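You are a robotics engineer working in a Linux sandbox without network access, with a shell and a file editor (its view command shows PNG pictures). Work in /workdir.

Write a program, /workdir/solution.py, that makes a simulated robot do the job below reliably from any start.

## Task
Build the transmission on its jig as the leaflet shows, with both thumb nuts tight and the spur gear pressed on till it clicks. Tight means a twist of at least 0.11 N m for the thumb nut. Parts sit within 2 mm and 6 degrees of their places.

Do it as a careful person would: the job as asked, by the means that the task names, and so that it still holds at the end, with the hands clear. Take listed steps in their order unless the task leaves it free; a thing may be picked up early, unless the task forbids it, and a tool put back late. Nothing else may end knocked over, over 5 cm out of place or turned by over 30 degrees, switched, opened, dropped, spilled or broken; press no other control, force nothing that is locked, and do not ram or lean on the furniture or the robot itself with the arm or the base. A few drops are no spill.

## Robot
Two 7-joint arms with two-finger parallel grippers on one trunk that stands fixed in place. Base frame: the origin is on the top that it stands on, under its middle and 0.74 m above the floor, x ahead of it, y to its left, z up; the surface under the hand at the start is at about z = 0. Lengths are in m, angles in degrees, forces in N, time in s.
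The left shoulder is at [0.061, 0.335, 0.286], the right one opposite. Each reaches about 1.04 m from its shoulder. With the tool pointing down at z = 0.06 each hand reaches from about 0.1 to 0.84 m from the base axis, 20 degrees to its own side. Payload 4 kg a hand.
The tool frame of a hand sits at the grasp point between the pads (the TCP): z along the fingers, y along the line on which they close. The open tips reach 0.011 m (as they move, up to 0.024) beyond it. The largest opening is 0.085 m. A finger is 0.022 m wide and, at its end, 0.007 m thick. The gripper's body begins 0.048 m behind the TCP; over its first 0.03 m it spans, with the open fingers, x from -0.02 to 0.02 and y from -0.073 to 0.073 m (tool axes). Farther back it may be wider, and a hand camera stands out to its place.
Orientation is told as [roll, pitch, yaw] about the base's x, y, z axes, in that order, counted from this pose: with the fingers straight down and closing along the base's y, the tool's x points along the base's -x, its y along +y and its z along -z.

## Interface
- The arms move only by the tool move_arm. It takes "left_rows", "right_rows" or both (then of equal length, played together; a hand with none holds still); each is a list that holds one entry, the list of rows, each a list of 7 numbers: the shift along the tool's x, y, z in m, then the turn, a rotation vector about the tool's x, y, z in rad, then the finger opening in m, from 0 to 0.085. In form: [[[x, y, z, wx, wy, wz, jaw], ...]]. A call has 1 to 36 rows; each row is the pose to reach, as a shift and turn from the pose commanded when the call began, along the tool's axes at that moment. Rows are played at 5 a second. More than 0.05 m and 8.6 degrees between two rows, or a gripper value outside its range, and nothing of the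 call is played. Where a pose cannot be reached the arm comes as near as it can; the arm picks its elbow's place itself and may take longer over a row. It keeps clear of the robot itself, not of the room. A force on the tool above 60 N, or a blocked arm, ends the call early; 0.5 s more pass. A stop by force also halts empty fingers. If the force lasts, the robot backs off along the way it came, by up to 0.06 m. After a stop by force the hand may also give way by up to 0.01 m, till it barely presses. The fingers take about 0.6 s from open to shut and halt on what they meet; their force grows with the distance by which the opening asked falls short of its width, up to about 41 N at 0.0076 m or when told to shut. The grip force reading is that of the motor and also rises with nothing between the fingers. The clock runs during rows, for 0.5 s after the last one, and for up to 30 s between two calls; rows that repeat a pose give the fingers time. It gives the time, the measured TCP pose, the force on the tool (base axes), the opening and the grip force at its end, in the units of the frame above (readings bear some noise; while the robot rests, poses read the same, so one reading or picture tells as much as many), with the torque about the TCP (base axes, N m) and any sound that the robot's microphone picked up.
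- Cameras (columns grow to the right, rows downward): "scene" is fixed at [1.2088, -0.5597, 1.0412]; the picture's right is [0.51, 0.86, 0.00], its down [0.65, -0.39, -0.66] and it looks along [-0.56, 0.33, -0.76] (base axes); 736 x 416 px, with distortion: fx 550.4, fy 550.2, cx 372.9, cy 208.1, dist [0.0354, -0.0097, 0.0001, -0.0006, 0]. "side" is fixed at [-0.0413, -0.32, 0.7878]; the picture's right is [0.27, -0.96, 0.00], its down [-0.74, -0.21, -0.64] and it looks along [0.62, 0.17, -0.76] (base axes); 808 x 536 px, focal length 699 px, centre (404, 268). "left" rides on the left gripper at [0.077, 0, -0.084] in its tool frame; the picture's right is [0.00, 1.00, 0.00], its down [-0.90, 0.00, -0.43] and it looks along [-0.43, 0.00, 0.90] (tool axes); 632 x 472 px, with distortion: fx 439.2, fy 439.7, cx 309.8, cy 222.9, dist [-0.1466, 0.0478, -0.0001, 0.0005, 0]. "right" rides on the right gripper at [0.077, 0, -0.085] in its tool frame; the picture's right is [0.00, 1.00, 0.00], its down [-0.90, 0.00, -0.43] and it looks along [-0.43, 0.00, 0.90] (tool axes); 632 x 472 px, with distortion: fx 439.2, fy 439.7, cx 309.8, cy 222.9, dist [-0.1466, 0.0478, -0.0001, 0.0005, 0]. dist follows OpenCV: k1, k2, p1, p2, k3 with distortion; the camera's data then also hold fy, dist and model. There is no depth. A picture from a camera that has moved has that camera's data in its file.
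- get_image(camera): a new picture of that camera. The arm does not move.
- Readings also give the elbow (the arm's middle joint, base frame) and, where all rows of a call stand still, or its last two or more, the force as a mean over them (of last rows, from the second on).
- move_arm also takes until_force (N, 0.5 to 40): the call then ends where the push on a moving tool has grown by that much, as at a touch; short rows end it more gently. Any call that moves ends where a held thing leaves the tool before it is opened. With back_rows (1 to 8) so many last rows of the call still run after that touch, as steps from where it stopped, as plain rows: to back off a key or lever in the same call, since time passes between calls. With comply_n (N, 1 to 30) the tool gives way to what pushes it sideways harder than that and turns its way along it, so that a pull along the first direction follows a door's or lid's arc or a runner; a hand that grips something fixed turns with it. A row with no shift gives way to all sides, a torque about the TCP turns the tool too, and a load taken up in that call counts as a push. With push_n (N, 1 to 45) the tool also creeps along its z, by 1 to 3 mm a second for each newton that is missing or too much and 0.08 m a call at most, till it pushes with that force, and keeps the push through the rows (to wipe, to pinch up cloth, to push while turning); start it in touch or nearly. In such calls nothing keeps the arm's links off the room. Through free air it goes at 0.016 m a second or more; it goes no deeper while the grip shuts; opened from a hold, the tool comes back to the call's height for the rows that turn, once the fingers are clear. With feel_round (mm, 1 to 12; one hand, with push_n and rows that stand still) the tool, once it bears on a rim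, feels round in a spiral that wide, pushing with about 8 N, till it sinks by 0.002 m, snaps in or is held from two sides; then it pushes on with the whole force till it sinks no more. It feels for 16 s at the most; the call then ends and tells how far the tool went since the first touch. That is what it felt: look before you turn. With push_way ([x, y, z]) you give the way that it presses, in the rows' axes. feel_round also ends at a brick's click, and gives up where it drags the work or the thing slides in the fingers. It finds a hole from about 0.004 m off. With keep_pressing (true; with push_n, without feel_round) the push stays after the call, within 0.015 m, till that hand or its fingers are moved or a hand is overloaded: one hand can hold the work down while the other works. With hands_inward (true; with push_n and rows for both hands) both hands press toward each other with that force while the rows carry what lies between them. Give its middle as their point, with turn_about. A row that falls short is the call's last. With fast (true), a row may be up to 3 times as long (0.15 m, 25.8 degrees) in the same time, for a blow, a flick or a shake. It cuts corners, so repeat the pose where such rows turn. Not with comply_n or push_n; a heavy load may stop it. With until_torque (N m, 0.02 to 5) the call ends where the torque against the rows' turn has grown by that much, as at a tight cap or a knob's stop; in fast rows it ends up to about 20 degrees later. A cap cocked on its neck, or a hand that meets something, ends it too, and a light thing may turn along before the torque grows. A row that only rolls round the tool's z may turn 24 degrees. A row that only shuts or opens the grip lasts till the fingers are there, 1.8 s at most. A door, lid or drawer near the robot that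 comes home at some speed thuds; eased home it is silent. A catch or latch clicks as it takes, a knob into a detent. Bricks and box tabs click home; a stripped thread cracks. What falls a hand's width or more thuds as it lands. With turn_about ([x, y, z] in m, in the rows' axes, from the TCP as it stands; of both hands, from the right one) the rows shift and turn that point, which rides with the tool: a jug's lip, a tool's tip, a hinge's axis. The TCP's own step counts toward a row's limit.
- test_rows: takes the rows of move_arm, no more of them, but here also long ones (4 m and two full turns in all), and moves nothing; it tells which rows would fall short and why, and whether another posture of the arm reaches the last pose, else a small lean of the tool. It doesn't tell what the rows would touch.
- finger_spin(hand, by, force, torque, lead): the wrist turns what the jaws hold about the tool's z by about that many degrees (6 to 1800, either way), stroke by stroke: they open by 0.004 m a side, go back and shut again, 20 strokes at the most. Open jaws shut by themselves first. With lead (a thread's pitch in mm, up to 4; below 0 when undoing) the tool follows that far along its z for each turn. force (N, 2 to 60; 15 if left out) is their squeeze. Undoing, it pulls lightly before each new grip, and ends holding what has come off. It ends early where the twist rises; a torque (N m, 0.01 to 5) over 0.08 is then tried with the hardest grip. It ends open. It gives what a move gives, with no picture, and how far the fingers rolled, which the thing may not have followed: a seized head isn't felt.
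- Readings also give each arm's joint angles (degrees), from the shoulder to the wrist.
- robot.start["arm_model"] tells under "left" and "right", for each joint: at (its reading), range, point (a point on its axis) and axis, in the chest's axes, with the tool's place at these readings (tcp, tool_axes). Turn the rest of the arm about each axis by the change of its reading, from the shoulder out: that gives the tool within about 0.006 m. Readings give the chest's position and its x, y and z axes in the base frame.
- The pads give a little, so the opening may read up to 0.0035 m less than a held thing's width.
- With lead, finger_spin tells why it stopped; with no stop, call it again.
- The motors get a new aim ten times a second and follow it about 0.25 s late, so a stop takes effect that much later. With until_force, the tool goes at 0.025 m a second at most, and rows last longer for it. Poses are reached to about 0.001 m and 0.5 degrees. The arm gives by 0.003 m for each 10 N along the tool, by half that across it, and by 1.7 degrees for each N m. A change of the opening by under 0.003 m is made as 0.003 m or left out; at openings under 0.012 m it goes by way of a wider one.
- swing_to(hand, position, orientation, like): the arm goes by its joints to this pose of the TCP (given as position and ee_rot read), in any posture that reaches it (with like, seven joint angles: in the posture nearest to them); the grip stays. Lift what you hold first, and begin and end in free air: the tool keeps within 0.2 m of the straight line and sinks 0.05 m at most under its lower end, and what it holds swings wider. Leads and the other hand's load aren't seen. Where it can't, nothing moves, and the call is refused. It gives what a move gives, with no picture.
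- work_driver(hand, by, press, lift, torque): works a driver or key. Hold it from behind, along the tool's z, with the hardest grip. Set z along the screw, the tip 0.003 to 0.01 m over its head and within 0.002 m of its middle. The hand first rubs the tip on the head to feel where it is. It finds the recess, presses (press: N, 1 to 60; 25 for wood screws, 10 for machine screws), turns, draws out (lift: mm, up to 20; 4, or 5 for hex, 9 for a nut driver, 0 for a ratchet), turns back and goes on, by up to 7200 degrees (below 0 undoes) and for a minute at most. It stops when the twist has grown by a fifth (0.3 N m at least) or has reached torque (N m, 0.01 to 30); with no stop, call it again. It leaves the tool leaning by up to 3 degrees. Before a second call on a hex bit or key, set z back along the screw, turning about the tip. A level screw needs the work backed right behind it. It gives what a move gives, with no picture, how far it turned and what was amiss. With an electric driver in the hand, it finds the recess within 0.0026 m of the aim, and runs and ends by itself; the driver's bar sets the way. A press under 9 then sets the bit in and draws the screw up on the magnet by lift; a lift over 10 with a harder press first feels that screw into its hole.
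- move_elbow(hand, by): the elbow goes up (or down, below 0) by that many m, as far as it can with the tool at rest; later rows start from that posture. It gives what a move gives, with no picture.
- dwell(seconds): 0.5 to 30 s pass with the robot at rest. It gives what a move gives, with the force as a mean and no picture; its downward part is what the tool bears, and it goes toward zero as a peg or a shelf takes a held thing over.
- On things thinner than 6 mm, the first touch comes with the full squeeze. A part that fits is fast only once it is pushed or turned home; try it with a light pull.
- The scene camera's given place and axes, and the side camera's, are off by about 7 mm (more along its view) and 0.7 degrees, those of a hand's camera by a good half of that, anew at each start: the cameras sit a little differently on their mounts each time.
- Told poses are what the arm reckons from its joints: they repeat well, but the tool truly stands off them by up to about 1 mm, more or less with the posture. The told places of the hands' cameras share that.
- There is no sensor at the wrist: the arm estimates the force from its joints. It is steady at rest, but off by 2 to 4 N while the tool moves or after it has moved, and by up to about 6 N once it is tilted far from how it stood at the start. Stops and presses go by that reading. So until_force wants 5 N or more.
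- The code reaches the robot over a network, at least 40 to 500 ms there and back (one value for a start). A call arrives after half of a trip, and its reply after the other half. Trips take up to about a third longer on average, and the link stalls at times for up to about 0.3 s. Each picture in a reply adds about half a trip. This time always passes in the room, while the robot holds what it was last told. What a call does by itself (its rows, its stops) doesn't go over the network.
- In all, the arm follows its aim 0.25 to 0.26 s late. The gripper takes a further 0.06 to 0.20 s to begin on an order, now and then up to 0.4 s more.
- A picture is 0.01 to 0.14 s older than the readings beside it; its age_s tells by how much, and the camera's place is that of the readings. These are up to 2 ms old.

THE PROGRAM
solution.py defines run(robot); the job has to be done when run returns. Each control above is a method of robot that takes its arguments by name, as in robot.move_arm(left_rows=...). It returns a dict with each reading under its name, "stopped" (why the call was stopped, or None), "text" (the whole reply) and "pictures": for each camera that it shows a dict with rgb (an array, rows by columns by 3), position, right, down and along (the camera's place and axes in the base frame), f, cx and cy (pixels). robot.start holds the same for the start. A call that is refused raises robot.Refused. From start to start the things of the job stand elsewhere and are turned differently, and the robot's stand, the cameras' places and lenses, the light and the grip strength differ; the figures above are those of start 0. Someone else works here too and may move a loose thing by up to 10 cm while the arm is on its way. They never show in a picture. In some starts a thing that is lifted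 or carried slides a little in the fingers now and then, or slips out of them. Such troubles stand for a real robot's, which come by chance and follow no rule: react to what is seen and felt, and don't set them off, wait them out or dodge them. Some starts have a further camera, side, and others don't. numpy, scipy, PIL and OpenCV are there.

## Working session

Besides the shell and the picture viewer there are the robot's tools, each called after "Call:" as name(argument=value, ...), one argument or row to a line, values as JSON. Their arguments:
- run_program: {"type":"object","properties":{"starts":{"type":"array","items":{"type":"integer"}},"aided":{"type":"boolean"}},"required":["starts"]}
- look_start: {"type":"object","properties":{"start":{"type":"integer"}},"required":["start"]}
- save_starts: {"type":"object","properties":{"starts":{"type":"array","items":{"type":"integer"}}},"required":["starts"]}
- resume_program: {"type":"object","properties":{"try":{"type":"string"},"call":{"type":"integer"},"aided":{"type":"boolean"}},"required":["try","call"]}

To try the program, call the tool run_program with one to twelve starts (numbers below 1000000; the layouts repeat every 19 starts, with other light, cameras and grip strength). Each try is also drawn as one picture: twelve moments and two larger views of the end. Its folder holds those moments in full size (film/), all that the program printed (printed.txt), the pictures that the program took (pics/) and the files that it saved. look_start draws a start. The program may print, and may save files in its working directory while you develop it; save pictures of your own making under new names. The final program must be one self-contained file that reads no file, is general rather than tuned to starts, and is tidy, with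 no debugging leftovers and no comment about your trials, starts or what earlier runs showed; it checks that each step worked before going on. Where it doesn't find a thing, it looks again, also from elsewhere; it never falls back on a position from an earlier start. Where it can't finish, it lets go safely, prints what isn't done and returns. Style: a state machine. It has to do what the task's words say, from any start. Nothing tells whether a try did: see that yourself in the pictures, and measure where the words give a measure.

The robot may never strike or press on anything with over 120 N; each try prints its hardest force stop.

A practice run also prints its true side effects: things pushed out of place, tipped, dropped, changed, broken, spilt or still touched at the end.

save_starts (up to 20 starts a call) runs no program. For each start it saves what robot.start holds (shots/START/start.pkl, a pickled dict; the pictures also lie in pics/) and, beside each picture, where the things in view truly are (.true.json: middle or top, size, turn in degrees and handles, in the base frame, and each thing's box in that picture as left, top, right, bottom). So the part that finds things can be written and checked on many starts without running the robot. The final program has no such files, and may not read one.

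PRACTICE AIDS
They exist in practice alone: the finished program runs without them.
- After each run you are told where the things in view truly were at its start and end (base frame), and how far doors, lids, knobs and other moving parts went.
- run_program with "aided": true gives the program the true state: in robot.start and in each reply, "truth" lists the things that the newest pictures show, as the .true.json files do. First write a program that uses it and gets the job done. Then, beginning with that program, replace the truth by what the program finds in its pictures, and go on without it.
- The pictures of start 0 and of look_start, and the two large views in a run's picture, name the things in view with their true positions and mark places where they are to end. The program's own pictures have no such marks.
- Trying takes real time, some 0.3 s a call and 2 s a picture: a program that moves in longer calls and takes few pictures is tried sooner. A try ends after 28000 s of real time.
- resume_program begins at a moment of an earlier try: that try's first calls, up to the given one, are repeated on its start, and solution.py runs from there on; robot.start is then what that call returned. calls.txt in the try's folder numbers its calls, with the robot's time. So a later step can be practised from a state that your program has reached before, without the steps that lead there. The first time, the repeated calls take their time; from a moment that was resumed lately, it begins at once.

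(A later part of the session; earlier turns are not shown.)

Call:
run_program(
  starts=[0,9,3,15,11,1,2,4,5,6,10,12],
  aided=true,
)

```text
start 0: the program ran to its end; ended at 1032 s after 491 calls; force stops 0; side effects: none; picture: runs/020_start0/film.png
truly, at the start (base frame, m): differential gear middle [0.257, -0.115, 0.025], turned 147.0 degrees; idler gear middle [0.556, -0.009, 0.02], turned 81.0 degrees; top shaft middle [0.456, -0.184, 0.03], turned 122.0 degrees; large ball bearing middle [0.394, -0.229, 0.004], turned -127.0 degrees; large ball bearing middle [0.502, 0.031, 0.004], turned -173.0 degrees; gear cover middle [0.683, -0.243, 0.01], turned -118.0 degrees; thumb nut middle [0.536, -0.234, 0.007], turned -145.0 degrees; thumb nut middle [0.569, 0.051, 0.007], turned -69.0 degrees; spur gear middle [0.755, -0.041, 0.008], turned -138.0 degrees; leaflet middle [0.561, 0.236, 0.133], turned -6.0 degrees; gear block middle [0.341, -0.025, 0.011], turned 25.0 degrees
truly, at the end (base frame, m): differential gear middle [0.514, -0.07, 0.05], turned 95.0 degrees; idler gear middle [0.555, -0.07, 0.046], turned 21.0 degrees; top shaft middle [0.58, -0.07, 0.056], turned -131.0 degrees; large ball bearing middle [0.514, -0.07, 0.033], turned -21.0 degrees; large ball bearing middle [0.514, -0.07, 0.062], turned -173.0 degrees; gear cover middle [0.539, -0.07, 0.054], turned 0.0 degrees; thumb nut middle [0.544, -0.108, 0.065], turned -160.0 degrees; thumb nut middle [0.544, -0.032, 0.065], turned -77.0 degrees; spur gear middle [0.58, -0.07, 0.08], turned -137.0 degrees; gear block middle [0.341, -0.025, 0.011], turned 25.0 degrees; leaflet middle [0.561, 0.236, 0.133], turned -6.0 degrees
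top shaft: stopped on the way: stopped in row 8 (right hand): the held thing left the tool; the commanded pose is now the measured one
The transmission is built.

start 9: the program ran to its end; ended at 1194 s after 749 calls; force stops 0; side effects: none; picture: runs/020_start9/film.png
truly, at the start (base frame, m): differential gear middle [0.4, -0.271, 0.029], turned 0.0 degrees; idler gear middle [0.263, -0.157, 0.02], turned -99.0 degrees; top shaft middle [0.516, -0.168, 0.03], turned 109.0 degrees; large ball bearing middle [0.578, -0.189, 0.004], turned -34.0 degrees; large ball bearing middle [0.293, 0.091, 0.004], turned -16.0 degrees; gear cover middle [0.695, -0.178, 0.01], turned 152.0 degrees; thumb nut middle [0.589, 0.0, 0.007], turned 156.0 degrees; thumb nut middle [0.485, -0.151, 0.007], turned 32.0 degrees; spur gear middle [0.869, -0.047, 0.008], turned -180.0 degrees; leaflet middle [0.646, 0.183, 0.133], turned 3.0 degrees; gear block middle [0.35, -0.025, 0.011], turned 0.0 degrees
truly, at the end (base frame, m): differential gear middle [0.515, -0.07, 0.05], turned 0.0 degrees; idler gear middle [0.555, -0.07, 0.046], turned -101.0 degrees; top shaft middle [0.548, -0.133, 0.012], turned 135.0 degrees; large ball bearing middle [0.514, -0.07, 0.033], turned -131.0 degrees; large ball bearing middle [0.293, 0.091, 0.004], turned -16.0 degrees; gear cover middle [0.695, -0.178, 0.01], turned 152.0 degrees; thumb nut middle [0.589, 0.0, 0.007], turned 156.0 degrees; thumb nut middle [0.485, -0.151, 0.007], turned 32.0 degrees; spur gear middle [0.869, -0.047, 0.008], turned -180.0 degrees; gear block middle [0.35, -0.025, 0.011], turned 0.0 degrees; leaflet middle [0.646, 0.183, 0.133], turned 3.0 degrees
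lower bearing: not in the fingers, which read 0.0 mm
lower bearing: stopped on the way: stopped in row 5 (right hand): the held thing left the tool; the commanded pose is now the measured one
top shaft: no such part is in sight and in reach
top shaft: the part is not where it was
top shaft: no such part is in sight and in reach
top shaft: no such part is in sight and in reach
top shaft: no such part is in sight and in reach
top shaft: no such part is in sight and in reach
top shaft: the part is not where it was
top shaft: no such part is in sight and in reach
top shaft: no such part is in sight and in reach
top shaft: no such part is in sight and in reach
top shaft: no such part is in sight and in reach
Not done: top shaft, cover, first thumb nut, second thumb nut, upper bearing, spur gear

start 3: the program ran to its end; ended at 1190 s after 552 calls; force stops 0; side effects: none; picture: runs/020_start3/film.png
truly, at the start (base frame, m): differential gear middle [0.306, -0.108, 0.029], turned -79.0 degrees; idler gear middle [0.47, -0.18, 0.02], turned -110.0 degrees; top shaft middle [0.705, -0.053, 0.03], turned -78.0 degrees; large ball bearing middle [0.402, 0.124, 0.004], turned -30.0 degrees; large ball bearing middle [0.553, 0.047, 0.004], turned 72.0 degrees; gear cover middle [0.671, -0.247, 0.01], turned -55.0 degrees; thumb nut middle [0.617, -0.144, 0.007], turned -142.0 degrees; thumb nut middle [0.72, -0.081, 0.007], turned 92.0 degrees; spur gear middle [0.889, -0.079, 0.008], turned -157.0 degrees; gear block middle [0.4, -0.025, 0.011], turned 0.0 degrees; leaflet middle [0.668, 0.187, 0.133], turned -2.0 degrees
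truly, at the end (base frame, m): differential gear middle [0.565, -0.071, 0.05], turned -79.0 degrees; idler gear middle [0.605, -0.07, 0.046], turned 168.0 degrees; top shaft middle [0.63, -0.07, 0.056], turned -78.0 degrees; large ball bearing middle [0.565, -0.07, 0.062], turned 120.0 degrees; large ball bearing middle [0.564, -0.07, 0.033], turned 164.0 degrees; gear cover middle [0.59, -0.07, 0.054], turned 0.0 degrees; thumb nut middle [0.594, -0.032, 0.065], turned -54.0 degrees; thumb nut middle [0.594, -0.108, 0.065], turned 74.0 degrees; spur gear middle [0.63, -0.07, 0.08], turned -157.0 degrees; leaflet middle [0.668, 0.187, 0.133], turned -2.0 degrees; gear block middle [0.4, -0.024, 0.011], turned 0.0 degrees
idler gear: not in the fingers, which read 0.0 mm
idler gear: stopped on the way: stopped in row 5 (right hand): the held thing left the tool; the commanded pose is now the measured one
The transmission is built.

start 15: the program ran to its end; ended at 1072 s after 644 calls; force stops 1, the hardest at 60 N; side effects: none; picture: runs/020_start15/film.png
truly, at the start (base frame, m): differential gear middle [0.494, -0.241, 0.029], turned 61.0 degrees; idler gear middle [0.54, 0.05, 0.02], turned -71.0 degrees; top shaft middle [0.45, 0.025, 0.03], turned -5.0 degrees; large ball bearing middle [0.593, 0.019, 0.004], turned 153.0 degrees; large ball bearing middle [0.522, 0.044, 0.004], turned 11.0 degrees; gear cover middle [0.68, -0.205, 0.01], turned 121.0 degrees; thumb nut middle [0.408, 0.053, 0.007], turned 54.0 degrees; thumb nut middle [0.755, -0.015, 0.007], turned 15.0 degrees; spur gear middle [0.766, 0.062, 0.008], turned 71.0 degrees; leaflet middle [0.497, 0.195, 0.133], turned 4.0 degrees; gear block middle [0.3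, -0.025, 0.011], turned 0.0 degrees
truly, at the end (base frame, m): differential gear middle [0.464, -0.07, 0.05], turned 60.0 degrees; idler gear middle [0.505, -0.07, 0.046], turned -71.0 degrees; top shaft middle [0.53, -0.07, 0.056], turned -9.0 degrees; large ball bearing middle [0.464, -0.07, 0.033], turned -103.0 degrees; large ball bearing middle [0.464, -0.07, 0.062], turned 82.0 degrees; gear cover middle [0.489, -0.07, 0.054], turned 0.0 degrees; thumb nut middle [0.494, -0.032, 0.065], turned 33.0 degrees; thumb nut middle [0.494, -0.108, 0.065], turned -22.0 degrees; spur gear middle [0.53, -0.07, 0.08], turned 56.0 degrees; leaflet middle [0.497, 0.195, 0.133], turned 4.0 degrees; gear block middle [0.3, -0.025, 0.011], turned 0.0 degrees
cover: the part does not go home
cover: no such part is in sight and in reach
cover: the part does not go home
cover: no such part is in sight and in reach
cover: the part does not go home
upper bearing: not in the fingers, which read 17.7 mm
The transmission is built.

start 11: the program ran to its end; ended at 851 s after 555 calls; force stops 0; side effects: none; picture: runs/020_start11/film.png
truly, at the start (base frame, m): differential gear middle [0.205, -0.218, 0.029], turned -97.0 degrees; idler gear middle [0.323, -0.172, 0.02], turned -68.0 degrees; top shaft middle [0.487, 0.059, 0.03], turned 60.0 degrees; large ball bearing middle [0.306, -0.114, 0.004], turned 61.0 degrees; large ball bearing middle [0.404, -0.192, 0.004], turned 71.0 degrees; gear cover middle [0.682, -0.025, 0.01], turned 31.0 degrees; thumb nut middle [0.404, -0.117, 0.007], turned -22.0 degrees; thumb nut middle [0.799, 0.002, 0.007], turned -128.0 degrees; spur gear middle [0.531, -0.199, 0.008], turned 50.0 degrees;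 leaflet middle [0.518, 0.198, 0.133], turned 3.0 degrees; gear block middle [0.3, -0.025, 0.011], turned 0.0 degrees
truly, at the end (base frame, m): differential gear middle [0.24, -0.174, 0.021], turned 6.0 degrees; idler gear middle [0.323, -0.172, 0.02], turned -68.0 degrees; top shaft middle [0.487, 0.059, 0.03], turned 60.0 degrees; large ball bearing middle [0.306, -0.114, 0.004], turned 61.0 degrees; large ball bearing middle [0.464, -0.07, 0.033], turned 170.0 degrees; gear cover middle [0.682, -0.025, 0.01], turned 31.0 degrees; thumb nut middle [0.404, -0.117, 0.007], turned -22.0 degrees; thumb nut middle [0.799, 0.002, 0.007], turned -128.0 degrees; spur gear middle [0.531, -0.199, 0.008], turned 50.0 degrees; gear block middle [0.3, -0.025, 0.011], turned 0.0 degrees; leaflet middle [0.518, 0.198, 0.133], turned 3.0 degrees
differential gear: the part is not where it was
differential gear: no such part is in sight and in reach
differential gear: no such part is in sight and in reach
differential gear: no such part is in sight and in reach
differential gear: no such part is in sight and in reach
differential gear: no such part is in sight and in reach
differential gear: no such part is in sight and in reach
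differential gear: no such part is in sight and in reach
differential gear: no such part is in sight and in reach
differential gear: no such part is in sight and in reach
differential gear: no such part is in sight and in reach
Not done: differential gear, idler gear, top shaft, cover, first thumb nut, second thumb nut, upper bearing, spur gear

start 1: the program ran to its end; ended at 831 s after 404 calls; force stops 0; side effects: none; picture: runs/020_start1/film.png
truly, at the start (base frame, m): differential gear middle [0.437, -0.116, 0.029], turned -24.0 degrees; idler gear middle [0.369, -0.206, 0.02], turned -132.0 degrees; top shaft middle [0.447, 0.038, 0.03], turned -103.0 degrees; large ball bearing middle [0.732, -0.114, 0.004], turned -68.0 degrees; large ball bearing middle [0.393, 0.065, 0.004], turned 151.0 degrees; gear cover middle [0.527, -0.237, 0.01], turned -29.0 degrees; thumb nut middle [0.615, 0.025, 0.007], turned -145.0 degrees; thumb nut middle [0.514, 0.03, 0.007], turned 144.0 degrees; spur gear middle [0.821, -0.161, 0.008], turned -8.0 degrees; leaflet middle [0.451, 0.217, 0.133], turned 5.0 degrees; gear block middle [0.35, -0.025, 0.011], turned 0.0 degrees
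truly, at the end (base frame, m): differential gear middle [0.514, -0.07, 0.05], turned -24.0 degrees; idler gear middle [0.555, -0.07, 0.046], turned -132.0 degrees; top shaft middle [0.58, -0.07, 0.056], turned -104.0 degrees; large ball bearing middle [0.514, -0.07, 0.062], turned -68.0 degrees; large ball bearing middle [0.514, -0.07, 0.033], turned -135.0 degrees; gear cover middle [0.54, -0.071, 0.054], turned 0.0 degrees; thumb nut middle [0.544, -0.032, 0.065], turned -152.0 degrees; thumb nut middle [0.544, -0.108, 0.065], turned 119.0 degrees; spur gear middle [0.58, -0.07, 0.08], turned -9.0 degrees; gear block middle [0.35, -0.025, 0.011], turned 0.0 degrees; leaflet middle [0.451, 0.217, 0.133], turned 5.0 degrees
The transmission is built.

start 2: the program ran to its end; ended at 993 s after 588 calls; force stops 0; side effects: none; picture: runs/020_start2/film.png
truly, at the start (base frame, m): differential gear middle [0.337, -0.13, 0.029], turned 31.0 degrees; idler gear middle [0.438, -0.184, 0.02], turned -161.0 degrees; top shaft middle [0.242, -0.079, 0.03], turned -154.0 degrees; large ball bearing middle [0.501, 0.038, 0.004], turned 102.0 degrees; large ball bearing middle [0.554, 0.083, 0.004], turned -79.0 degrees; gear cover middle [0.772, -0.148, 0.01], turned -41.0 degrees; thumb nut middle [0.582, -0.197, 0.007], turned 18.0 degrees; thumb nut middle [0.651, -0.057, 0.007], turned 130.0 degrees; spur gear middle [0.856, 0.092, 0.008], turned -45.0 degrees; leaflet middle [0.573, 0.232, 0.133], turned -1.0 degrees; gear block middle [0.35, -0.025, 0.011], turned 0.0 degrees
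truly, at the end (base frame, m): differential gear middle [0.514, -0.07, 0.05], turned 32.0 degrees; idler gear middle [0.522, -0.182, 0.014], turned 55.0 degrees; top shaft middle [0.242, -0.079, 0.03], turned -154.0 degrees; large ball bearing middle [0.501, 0.038, 0.004], turned 102.0 degrees; large ball bearing middle [0.514, -0.07, 0.033], turned 11.0 degrees; gear cover middle [0.772, -0.148, 0.01], turned -41.0 degrees; thumb nut middle [0.582, -0.197, 0.007], turned 18.0 degrees; thumb nut middle [0.651, -0.057, 0.007], turned 130.0 degrees; spur gear middle [0.856, 0.092, 0.008], turned -45.0 degrees; gear block middle [0.35, -0.025, 0.011], turned 0.0 degrees; leaflet middle [0.573, 0.232, 0.133], turned -1.0 degrees
idler gear: not in the fingers, which read 0.0 mm
idler gear: not in the fingers, which read 0.0 mm
idler gear: not in the fingers, which read 0.0 mm
idler gear: not in the fingers, which read 0.0 mm
idler gear: no such part is in sight and in reach
idler gear: not in the fingers, which read 0.0 mm
idler gear: not in the fingers, which read 0.0 mm
idler gear: not in the fingers, which read 0.0 mm
idler gear: not in the fingers, which read 0.0 mm
Not done: idler gear, top shaft, cover, first thumb nut, second thumb nut, upper bearing, spur gear

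start 4: the program ran to its end; ended at 939 s after 454 calls; force stops 0; side effects: none; picture: runs/020_start4/film.png
truly, at the start (base frame, m): differential gear middle [0.358, 0.019, 0.025], turned 108.0 degrees; idler gear middle [0.624, 0.047, 0.02], turned 15.0 degrees; top shaft middle [0.442, -0.128, 0.03], turned -6.0 degrees; large ball bearing middle [0.264, -0.216, 0.004], turned -25.0 degrees; large ball bearing middle [0.325, -0.19, 0.004], turned 77.0 degrees; gear cover middle [0.701, -0.058, 0.01], turned 87.0 degrees; thumb nut middle [0.568, 0.031, 0.007], turned 66.0 degrees; thumb nut middle [0.608, -0.19, 0.007], turned -129.0 degrees; spur gear middle [0.813, 0.133, 0.008], turned 3.0 degrees; leaflet middle [0.496, 0.231, 0.133], turned -2.0 degrees; gear block middle [0.296, -0.052, 0.011], turned 2.0 degrees
truly, at the end (base frame, m): differential gear middle [0.514, -0.07, 0.05], turned 163.0 degrees; idler gear middle [0.555, -0.07, 0.046], turned 15.0 degrees; top shaft middle [0.58, -0.07, 0.056], turned -7.0 degrees; large ball bearing middle [0.515, -0.07, 0.062], turned -25.0 degrees; large ball bearing middle [0.514, -0.07, 0.033], turned 77.0 degrees; gear cover middle [0.54, -0.07, 0.054], turned 0.0 degrees; thumb nut middle [0.544, -0.108, 0.065], turned 62.0 degrees; thumb nut middle [0.544, -0.032, 0.065], turned -138.0 degrees; spur gear middle [0.58, -0.07, 0.08], turned -13.0 degrees; leaflet middle [0.496, 0.231, 0.133], turned -2.0 degrees; gear block middle [0.296, -0.052, 0.011], turned 2.0 degrees
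The transmission is built.

start 5: the program ran to its end; ended at 1042 s after 629 calls; force stops 0; side effects: none; picture: runs/020_start5/film.png
truly, at the start (base frame, m): differential gear middle [0.173, -0.061, 0.029], turned 76.0 degrees; idler gear middle [0.243, 0.047, 0.02], turned -56.0 degrees; top shaft middle [0.712, 0.03, 0.03], turned -175.0 degrees; large ball bearing middle [0.613, 0.029, 0.004], turned 96.0 degrees; large ball bearing middle [0.589, -0.17, 0.004], turned 29.0 degrees; gear cover middle [0.792, -0.06, 0.01], turned -176.0 degrees; thumb nut middle [0.68, -0.16, 0.007], turned -160.0 degrees; thumb nut middle [0.679, -0.041, 0.007], turned 12.0 degrees; spur gear middle [0.862, 0.044, 0.008], turned 66.0 degrees; leaflet middle [0.533, 0.217, 0.133], turned -5.0 degrees; gear block middle [0.35, -0.025, 0.011], turned 0.0 degrees
truly, at the end (base frame, m): differential gear middle [0.515, -0.07, 0.05], turned 77.0 degrees; idler gear middle [0.555, -0.07, 0.046], turned -55.0 degrees; top shaft middle [0.75, -0.25, 0.01], turned -69.0 degrees; large ball bearing middle [0.514, -0.07, 0.033], turned -163.0 degrees; large ball bearing middle [0.589, -0.17, 0.004], turned 29.0 degrees; gear cover middle [0.792, -0.06, 0.01], turned -176.0 degrees; thumb nut middle [0.68, -0.16, 0.007], turned -160.0 degrees; thumb nut middle [0.679, -0.041, 0.007], turned 12.0 degrees; spur gear middle [0.862, 0.044, 0.008], turned 66.0 degrees; gear block middle [0.35, -0.025, 0.011], turned 0.0 degrees; leaflet middle [0.533, 0.217, 0.133], turned -5.0 degrees
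top shaft: stopped on the way: stopped in row 8 (right hand): the held thing left the tool; the commanded pose is now the measured one
top shaft: no such part is in sight and in reach
top shaft: no such part is in sight and in reach
top shaft: no such part is in sight and in reach
top shaft: no such part is in sight and in reach
top shaft: the part is not where it was
top shaft: no such part is in sight and in reach
top shaft: no such part is in sight and in reach
top shaft: no such part is in sight and in reach
top shaft: no such part is in sight and in reach
top shaft: no such part is in sight and in reach
Not done: top shaft, cover, first thumb nut, second thumb nut, upper bearing, spur gear

start 6: the program ran to its end; ended at 1081 s after 619 calls; force stops 0; side effects: none; picture: runs/020_start6/film.png
truly, at the start (base frame, m): differential gear middle [0.222, -0.018, 0.025], turned 88.0 degrees; idler gear middle [0.417, -0.298, 0.02], turned -49.0 degrees; top shaft middle [0.709, 0.007, 0.03], turned -19.0 degrees; large ball bearing middle [0.299, -0.209, 0.004], turned 111.0 degrees; large ball bearing middle [0.66, -0.05, 0.004], turned 179.0 degrees; gear cover middle [0.746, -0.196, 0.01], turned -13.0 degrees; thumb nut middle [0.444, -0.267, 0.007], turned 116.0 degrees; thumb nut middle [0.563, 0.059, 0.007], turned -124.0 degrees; spur gear middle [0.854, 0.015, 0.008], turned 109.0 degrees; leaflet middle [0.564, 0.236, 0.133], turned 13.0 degrees; gear block middle [0.318, 0.031, 0.011], turned -4.0 degrees
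truly, at the end (base frame, m): differential gear middle [0.514, -0.07, 0.05], turned 62.0 degrees; idler gear middle [0.555, -0.07, 0.046], turned -5.0 degrees; top shaft middle [0.58, -0.07, 0.056], turned 92.0 degrees; large ball bearing middle [0.514, -0.07, 0.062], turned 112.0 degrees; large ball bearing middle [0.514, -0.07, 0.033], turned 136.0 degrees; gear cover middle [0.539, -0.07, 0.054], turned 0.0 degrees; thumb nut middle [0.544, -0.108, 0.065], turned 101.0 degrees; thumb nut middle [0.544, -0.032, 0.065], turned -135.0 degrees; spur gear middle [0.58, -0.07, 0.08], turned 109.0 degrees; leaflet middle [0.564, 0.236, 0.133], turned 13.0 degrees; gear block middle [0.318, 0.031, 0.011], turned -4.0 degrees
lower bearing: stopped on the way: stopped in row 16 (right hand): the held thing left the tool; the commanded pose is now the measured one
idler gear: stopped on the way: stopped in row 9 (right hand): the held thing left the tool; the commanded pose is now the measured one
idler gear: not in the fingers, which read 0.0 mm
top shaft: stopped on the way: stopped in row 6 (right hand): the held thing left the tool; the commanded pose is now the measured one
The transmission is built.

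start 10: the program ran to its end; ended at 1099 s after 531 calls; force stops 0; side effects: none; picture: runs/020_start10/film.png
truly, at the start (base frame, m): differential gear middle [0.496, -0.213, 0.029], turned 36.0 degrees; idler gear middle [0.485, 0.039, 0.02], turned 27.0 degrees; top shaft middle [0.519, -0.139, 0.03], turned -24.0 degrees; large ball bearing middle [0.216, -0.007, 0.004], turned -176.0 degrees; large ball bearing middle [0.348, -0.132, 0.004], turned -77.0 degrees; gear cover middle [0.892, -0.103, 0.01], turned -34.0 degrees; thumb nut middle [0.674, 0.068, 0.007], turned -108.0 degrees; thumb nut middle [0.741, 0.068, 0.007], turned -22.0 degrees; spur gear middle [0.718, -0.071, 0.008], turned -47.0 degrees; leaflet middle [0.59, 0.234, 0.133], turned 0.0 degrees; gear block middle [0.35, -0.025, 0.011], turned 0.0 degrees
truly, at the end (base frame, m): differential gear middle [0.514, -0.07, 0.05], turned 36.0 degrees; idler gear middle [0.555, -0.07, 0.046], turned 28.0 degrees; top shaft middle [0.58, -0.07, 0.056], turned -35.0 degrees; large ball bearing middle [0.514, -0.07, 0.062], turned -176.0 degrees; large ball bearing middle [0.514, -0.07, 0.033], turned 13.0 degrees; gear cover middle [0.54, -0.07, 0.054], turned 0.0 degrees; thumb nut middle [0.544, -0.032, 0.065], turned -111.0 degrees; thumb nut middle [0.544, -0.108, 0.065], turned -44.0 degrees; spur gear middle [0.58, -0.07, 0.08], turned -47.0 degrees; gear block middle [0.35, -0.025, 0.011], turned 0.0 degrees; leaflet middle [0.59, 0.234, 0.133], turned 0.0 degrees
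top shaft: the part does not go into its seat
The transmission is built.

start 12: the program ran to its end; ended at 984 s after 487 calls; force stops 0; side effects: none; picture: runs/020_start12/film.png
truly, at the start (base frame, m): differential gear middle [0.239, -0.093, 0.029], turned 6.0 degrees; idler gear middle [0.361, -0.098, 0.02], turned -75.0 degrees; top shaft middle [0.32, 0.047, 0.03], turned -55.0 degrees; large ball bearing middle [0.549, -0.179, 0.004], turned 173.0 degrees; large ball bearing middle [0.553, 0.047, 0.004], turned 97.0 degrees; gear cover middle [0.705, -0.162, 0.01], turned -89.0 degrees; thumb nut middle [0.409, 0.075, 0.007], turned 92.0 degrees; thumb nut middle [0.782, 0.041, 0.007], turned -102.0 degrees; spur gear middle [0.705, 0.02, 0.008], turned -151.0 degrees; leaflet middle [0.471, 0.217, 0.133], turned 6.0 degrees; gear block middle [0.365, -0.003, 0.011], turned -7.0 degrees
truly, at the end (base frame, m): differential gear middle [0.514, -0.069, 0.05], turned 6.0 degrees; idler gear middle [0.555, -0.07, 0.046], turned -75.0 degrees; top shaft middle [0.58, -0.07, 0.056], turned -56.0 degrees; large ball bearing middle [0.514, -0.07, 0.033], turned -73.0 degrees; large ball bearing middle [0.514, -0.069, 0.062], turned 97.0 degrees; gear cover middle [0.539, -0.07, 0.054], turned 0.0 degrees; thumb nut middle [0.544, -0.032, 0.065], turned 85.0 degrees; thumb nut middle [0.544, -0.108, 0.065], turned -138.0 degrees; spur gear middle [0.58, -0.07, 0.08], turned -151.0 degrees; gear block middle [0.365, -0.003, 0.011], turned -7.0 degrees; leaflet middle [0.471, 0.217, 0.133], turned 6.0 degrees
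lower bearing: not in the fingers, which read 0.0 mm
The transmission is built.
```

```bash
cd /workdir && ls && wc -l src/*.py dev/*.py && cat tr2.sh build.py
```

```text
ba.py
ba9.pkl
build.py
cal.pkl
col.pkl
core.py
data.py
dev
ed.py
geo.py
lib0.py
mont.py
pics
runs
rv.py
shots
solution.py
src
start0
starts.txt
t1.py
t2.py
t3.py
t_a.py
t_cal.py
t_chk.py
t_col.py
t_dbg.py
t_drift.py
t_edge.py
t_find.py
t_plan.py
t_slide.py
t_v.py
t_v2.py
tr.sh
tr2.sh
v
   82 src/a_geometry.py
  160 src/b_arm.py
  214 src/c_shapes.py
  224 src/d_vision.py
  168 src/e_scene.py
  140 src/f_plan.py
  455 src/g_job.py
   33 dev/collect.py
   78 dev/rec.py
   15 dev/t_img.py
   10 dev/t_rows.py
   13 dev/t_settle.py
   15 dev/x1.py
   11 dev/x_base.py
 1618 total
#!/bin/bash
# tr2.sh run step-regex : compact trace of some steps, one line per step attempt
grep -v "stock\|^    view\|move_elbow" runs/$1/trace.txt | sed 's/ q\[.*//; s/  */ /g; s/\[ /[/g; s/ \]/]/g; s/ c[0-9]*\]/]/' | cut -c1-${W:-150} | awk '/ down /{n++; last=$0; next} {if(n){print " ("n")" last; n=0} print}' | awk '/^\[/{printf "\n%s",$0; next}{printf " |%s",$0}' | grep -E "$2" | head -${N:-40}
import sys,glob
parts=sorted(glob.glob('src/*.py'))
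txt=''.join(open(p).read() for p in parts)
open('core.py','w').write(txt)
for t in sys.argv[1:]: txt+='\n\n'+open(t).read()
open('solution.py','w').write(txt)
print(len(txt.split('\n')),'lines')
```

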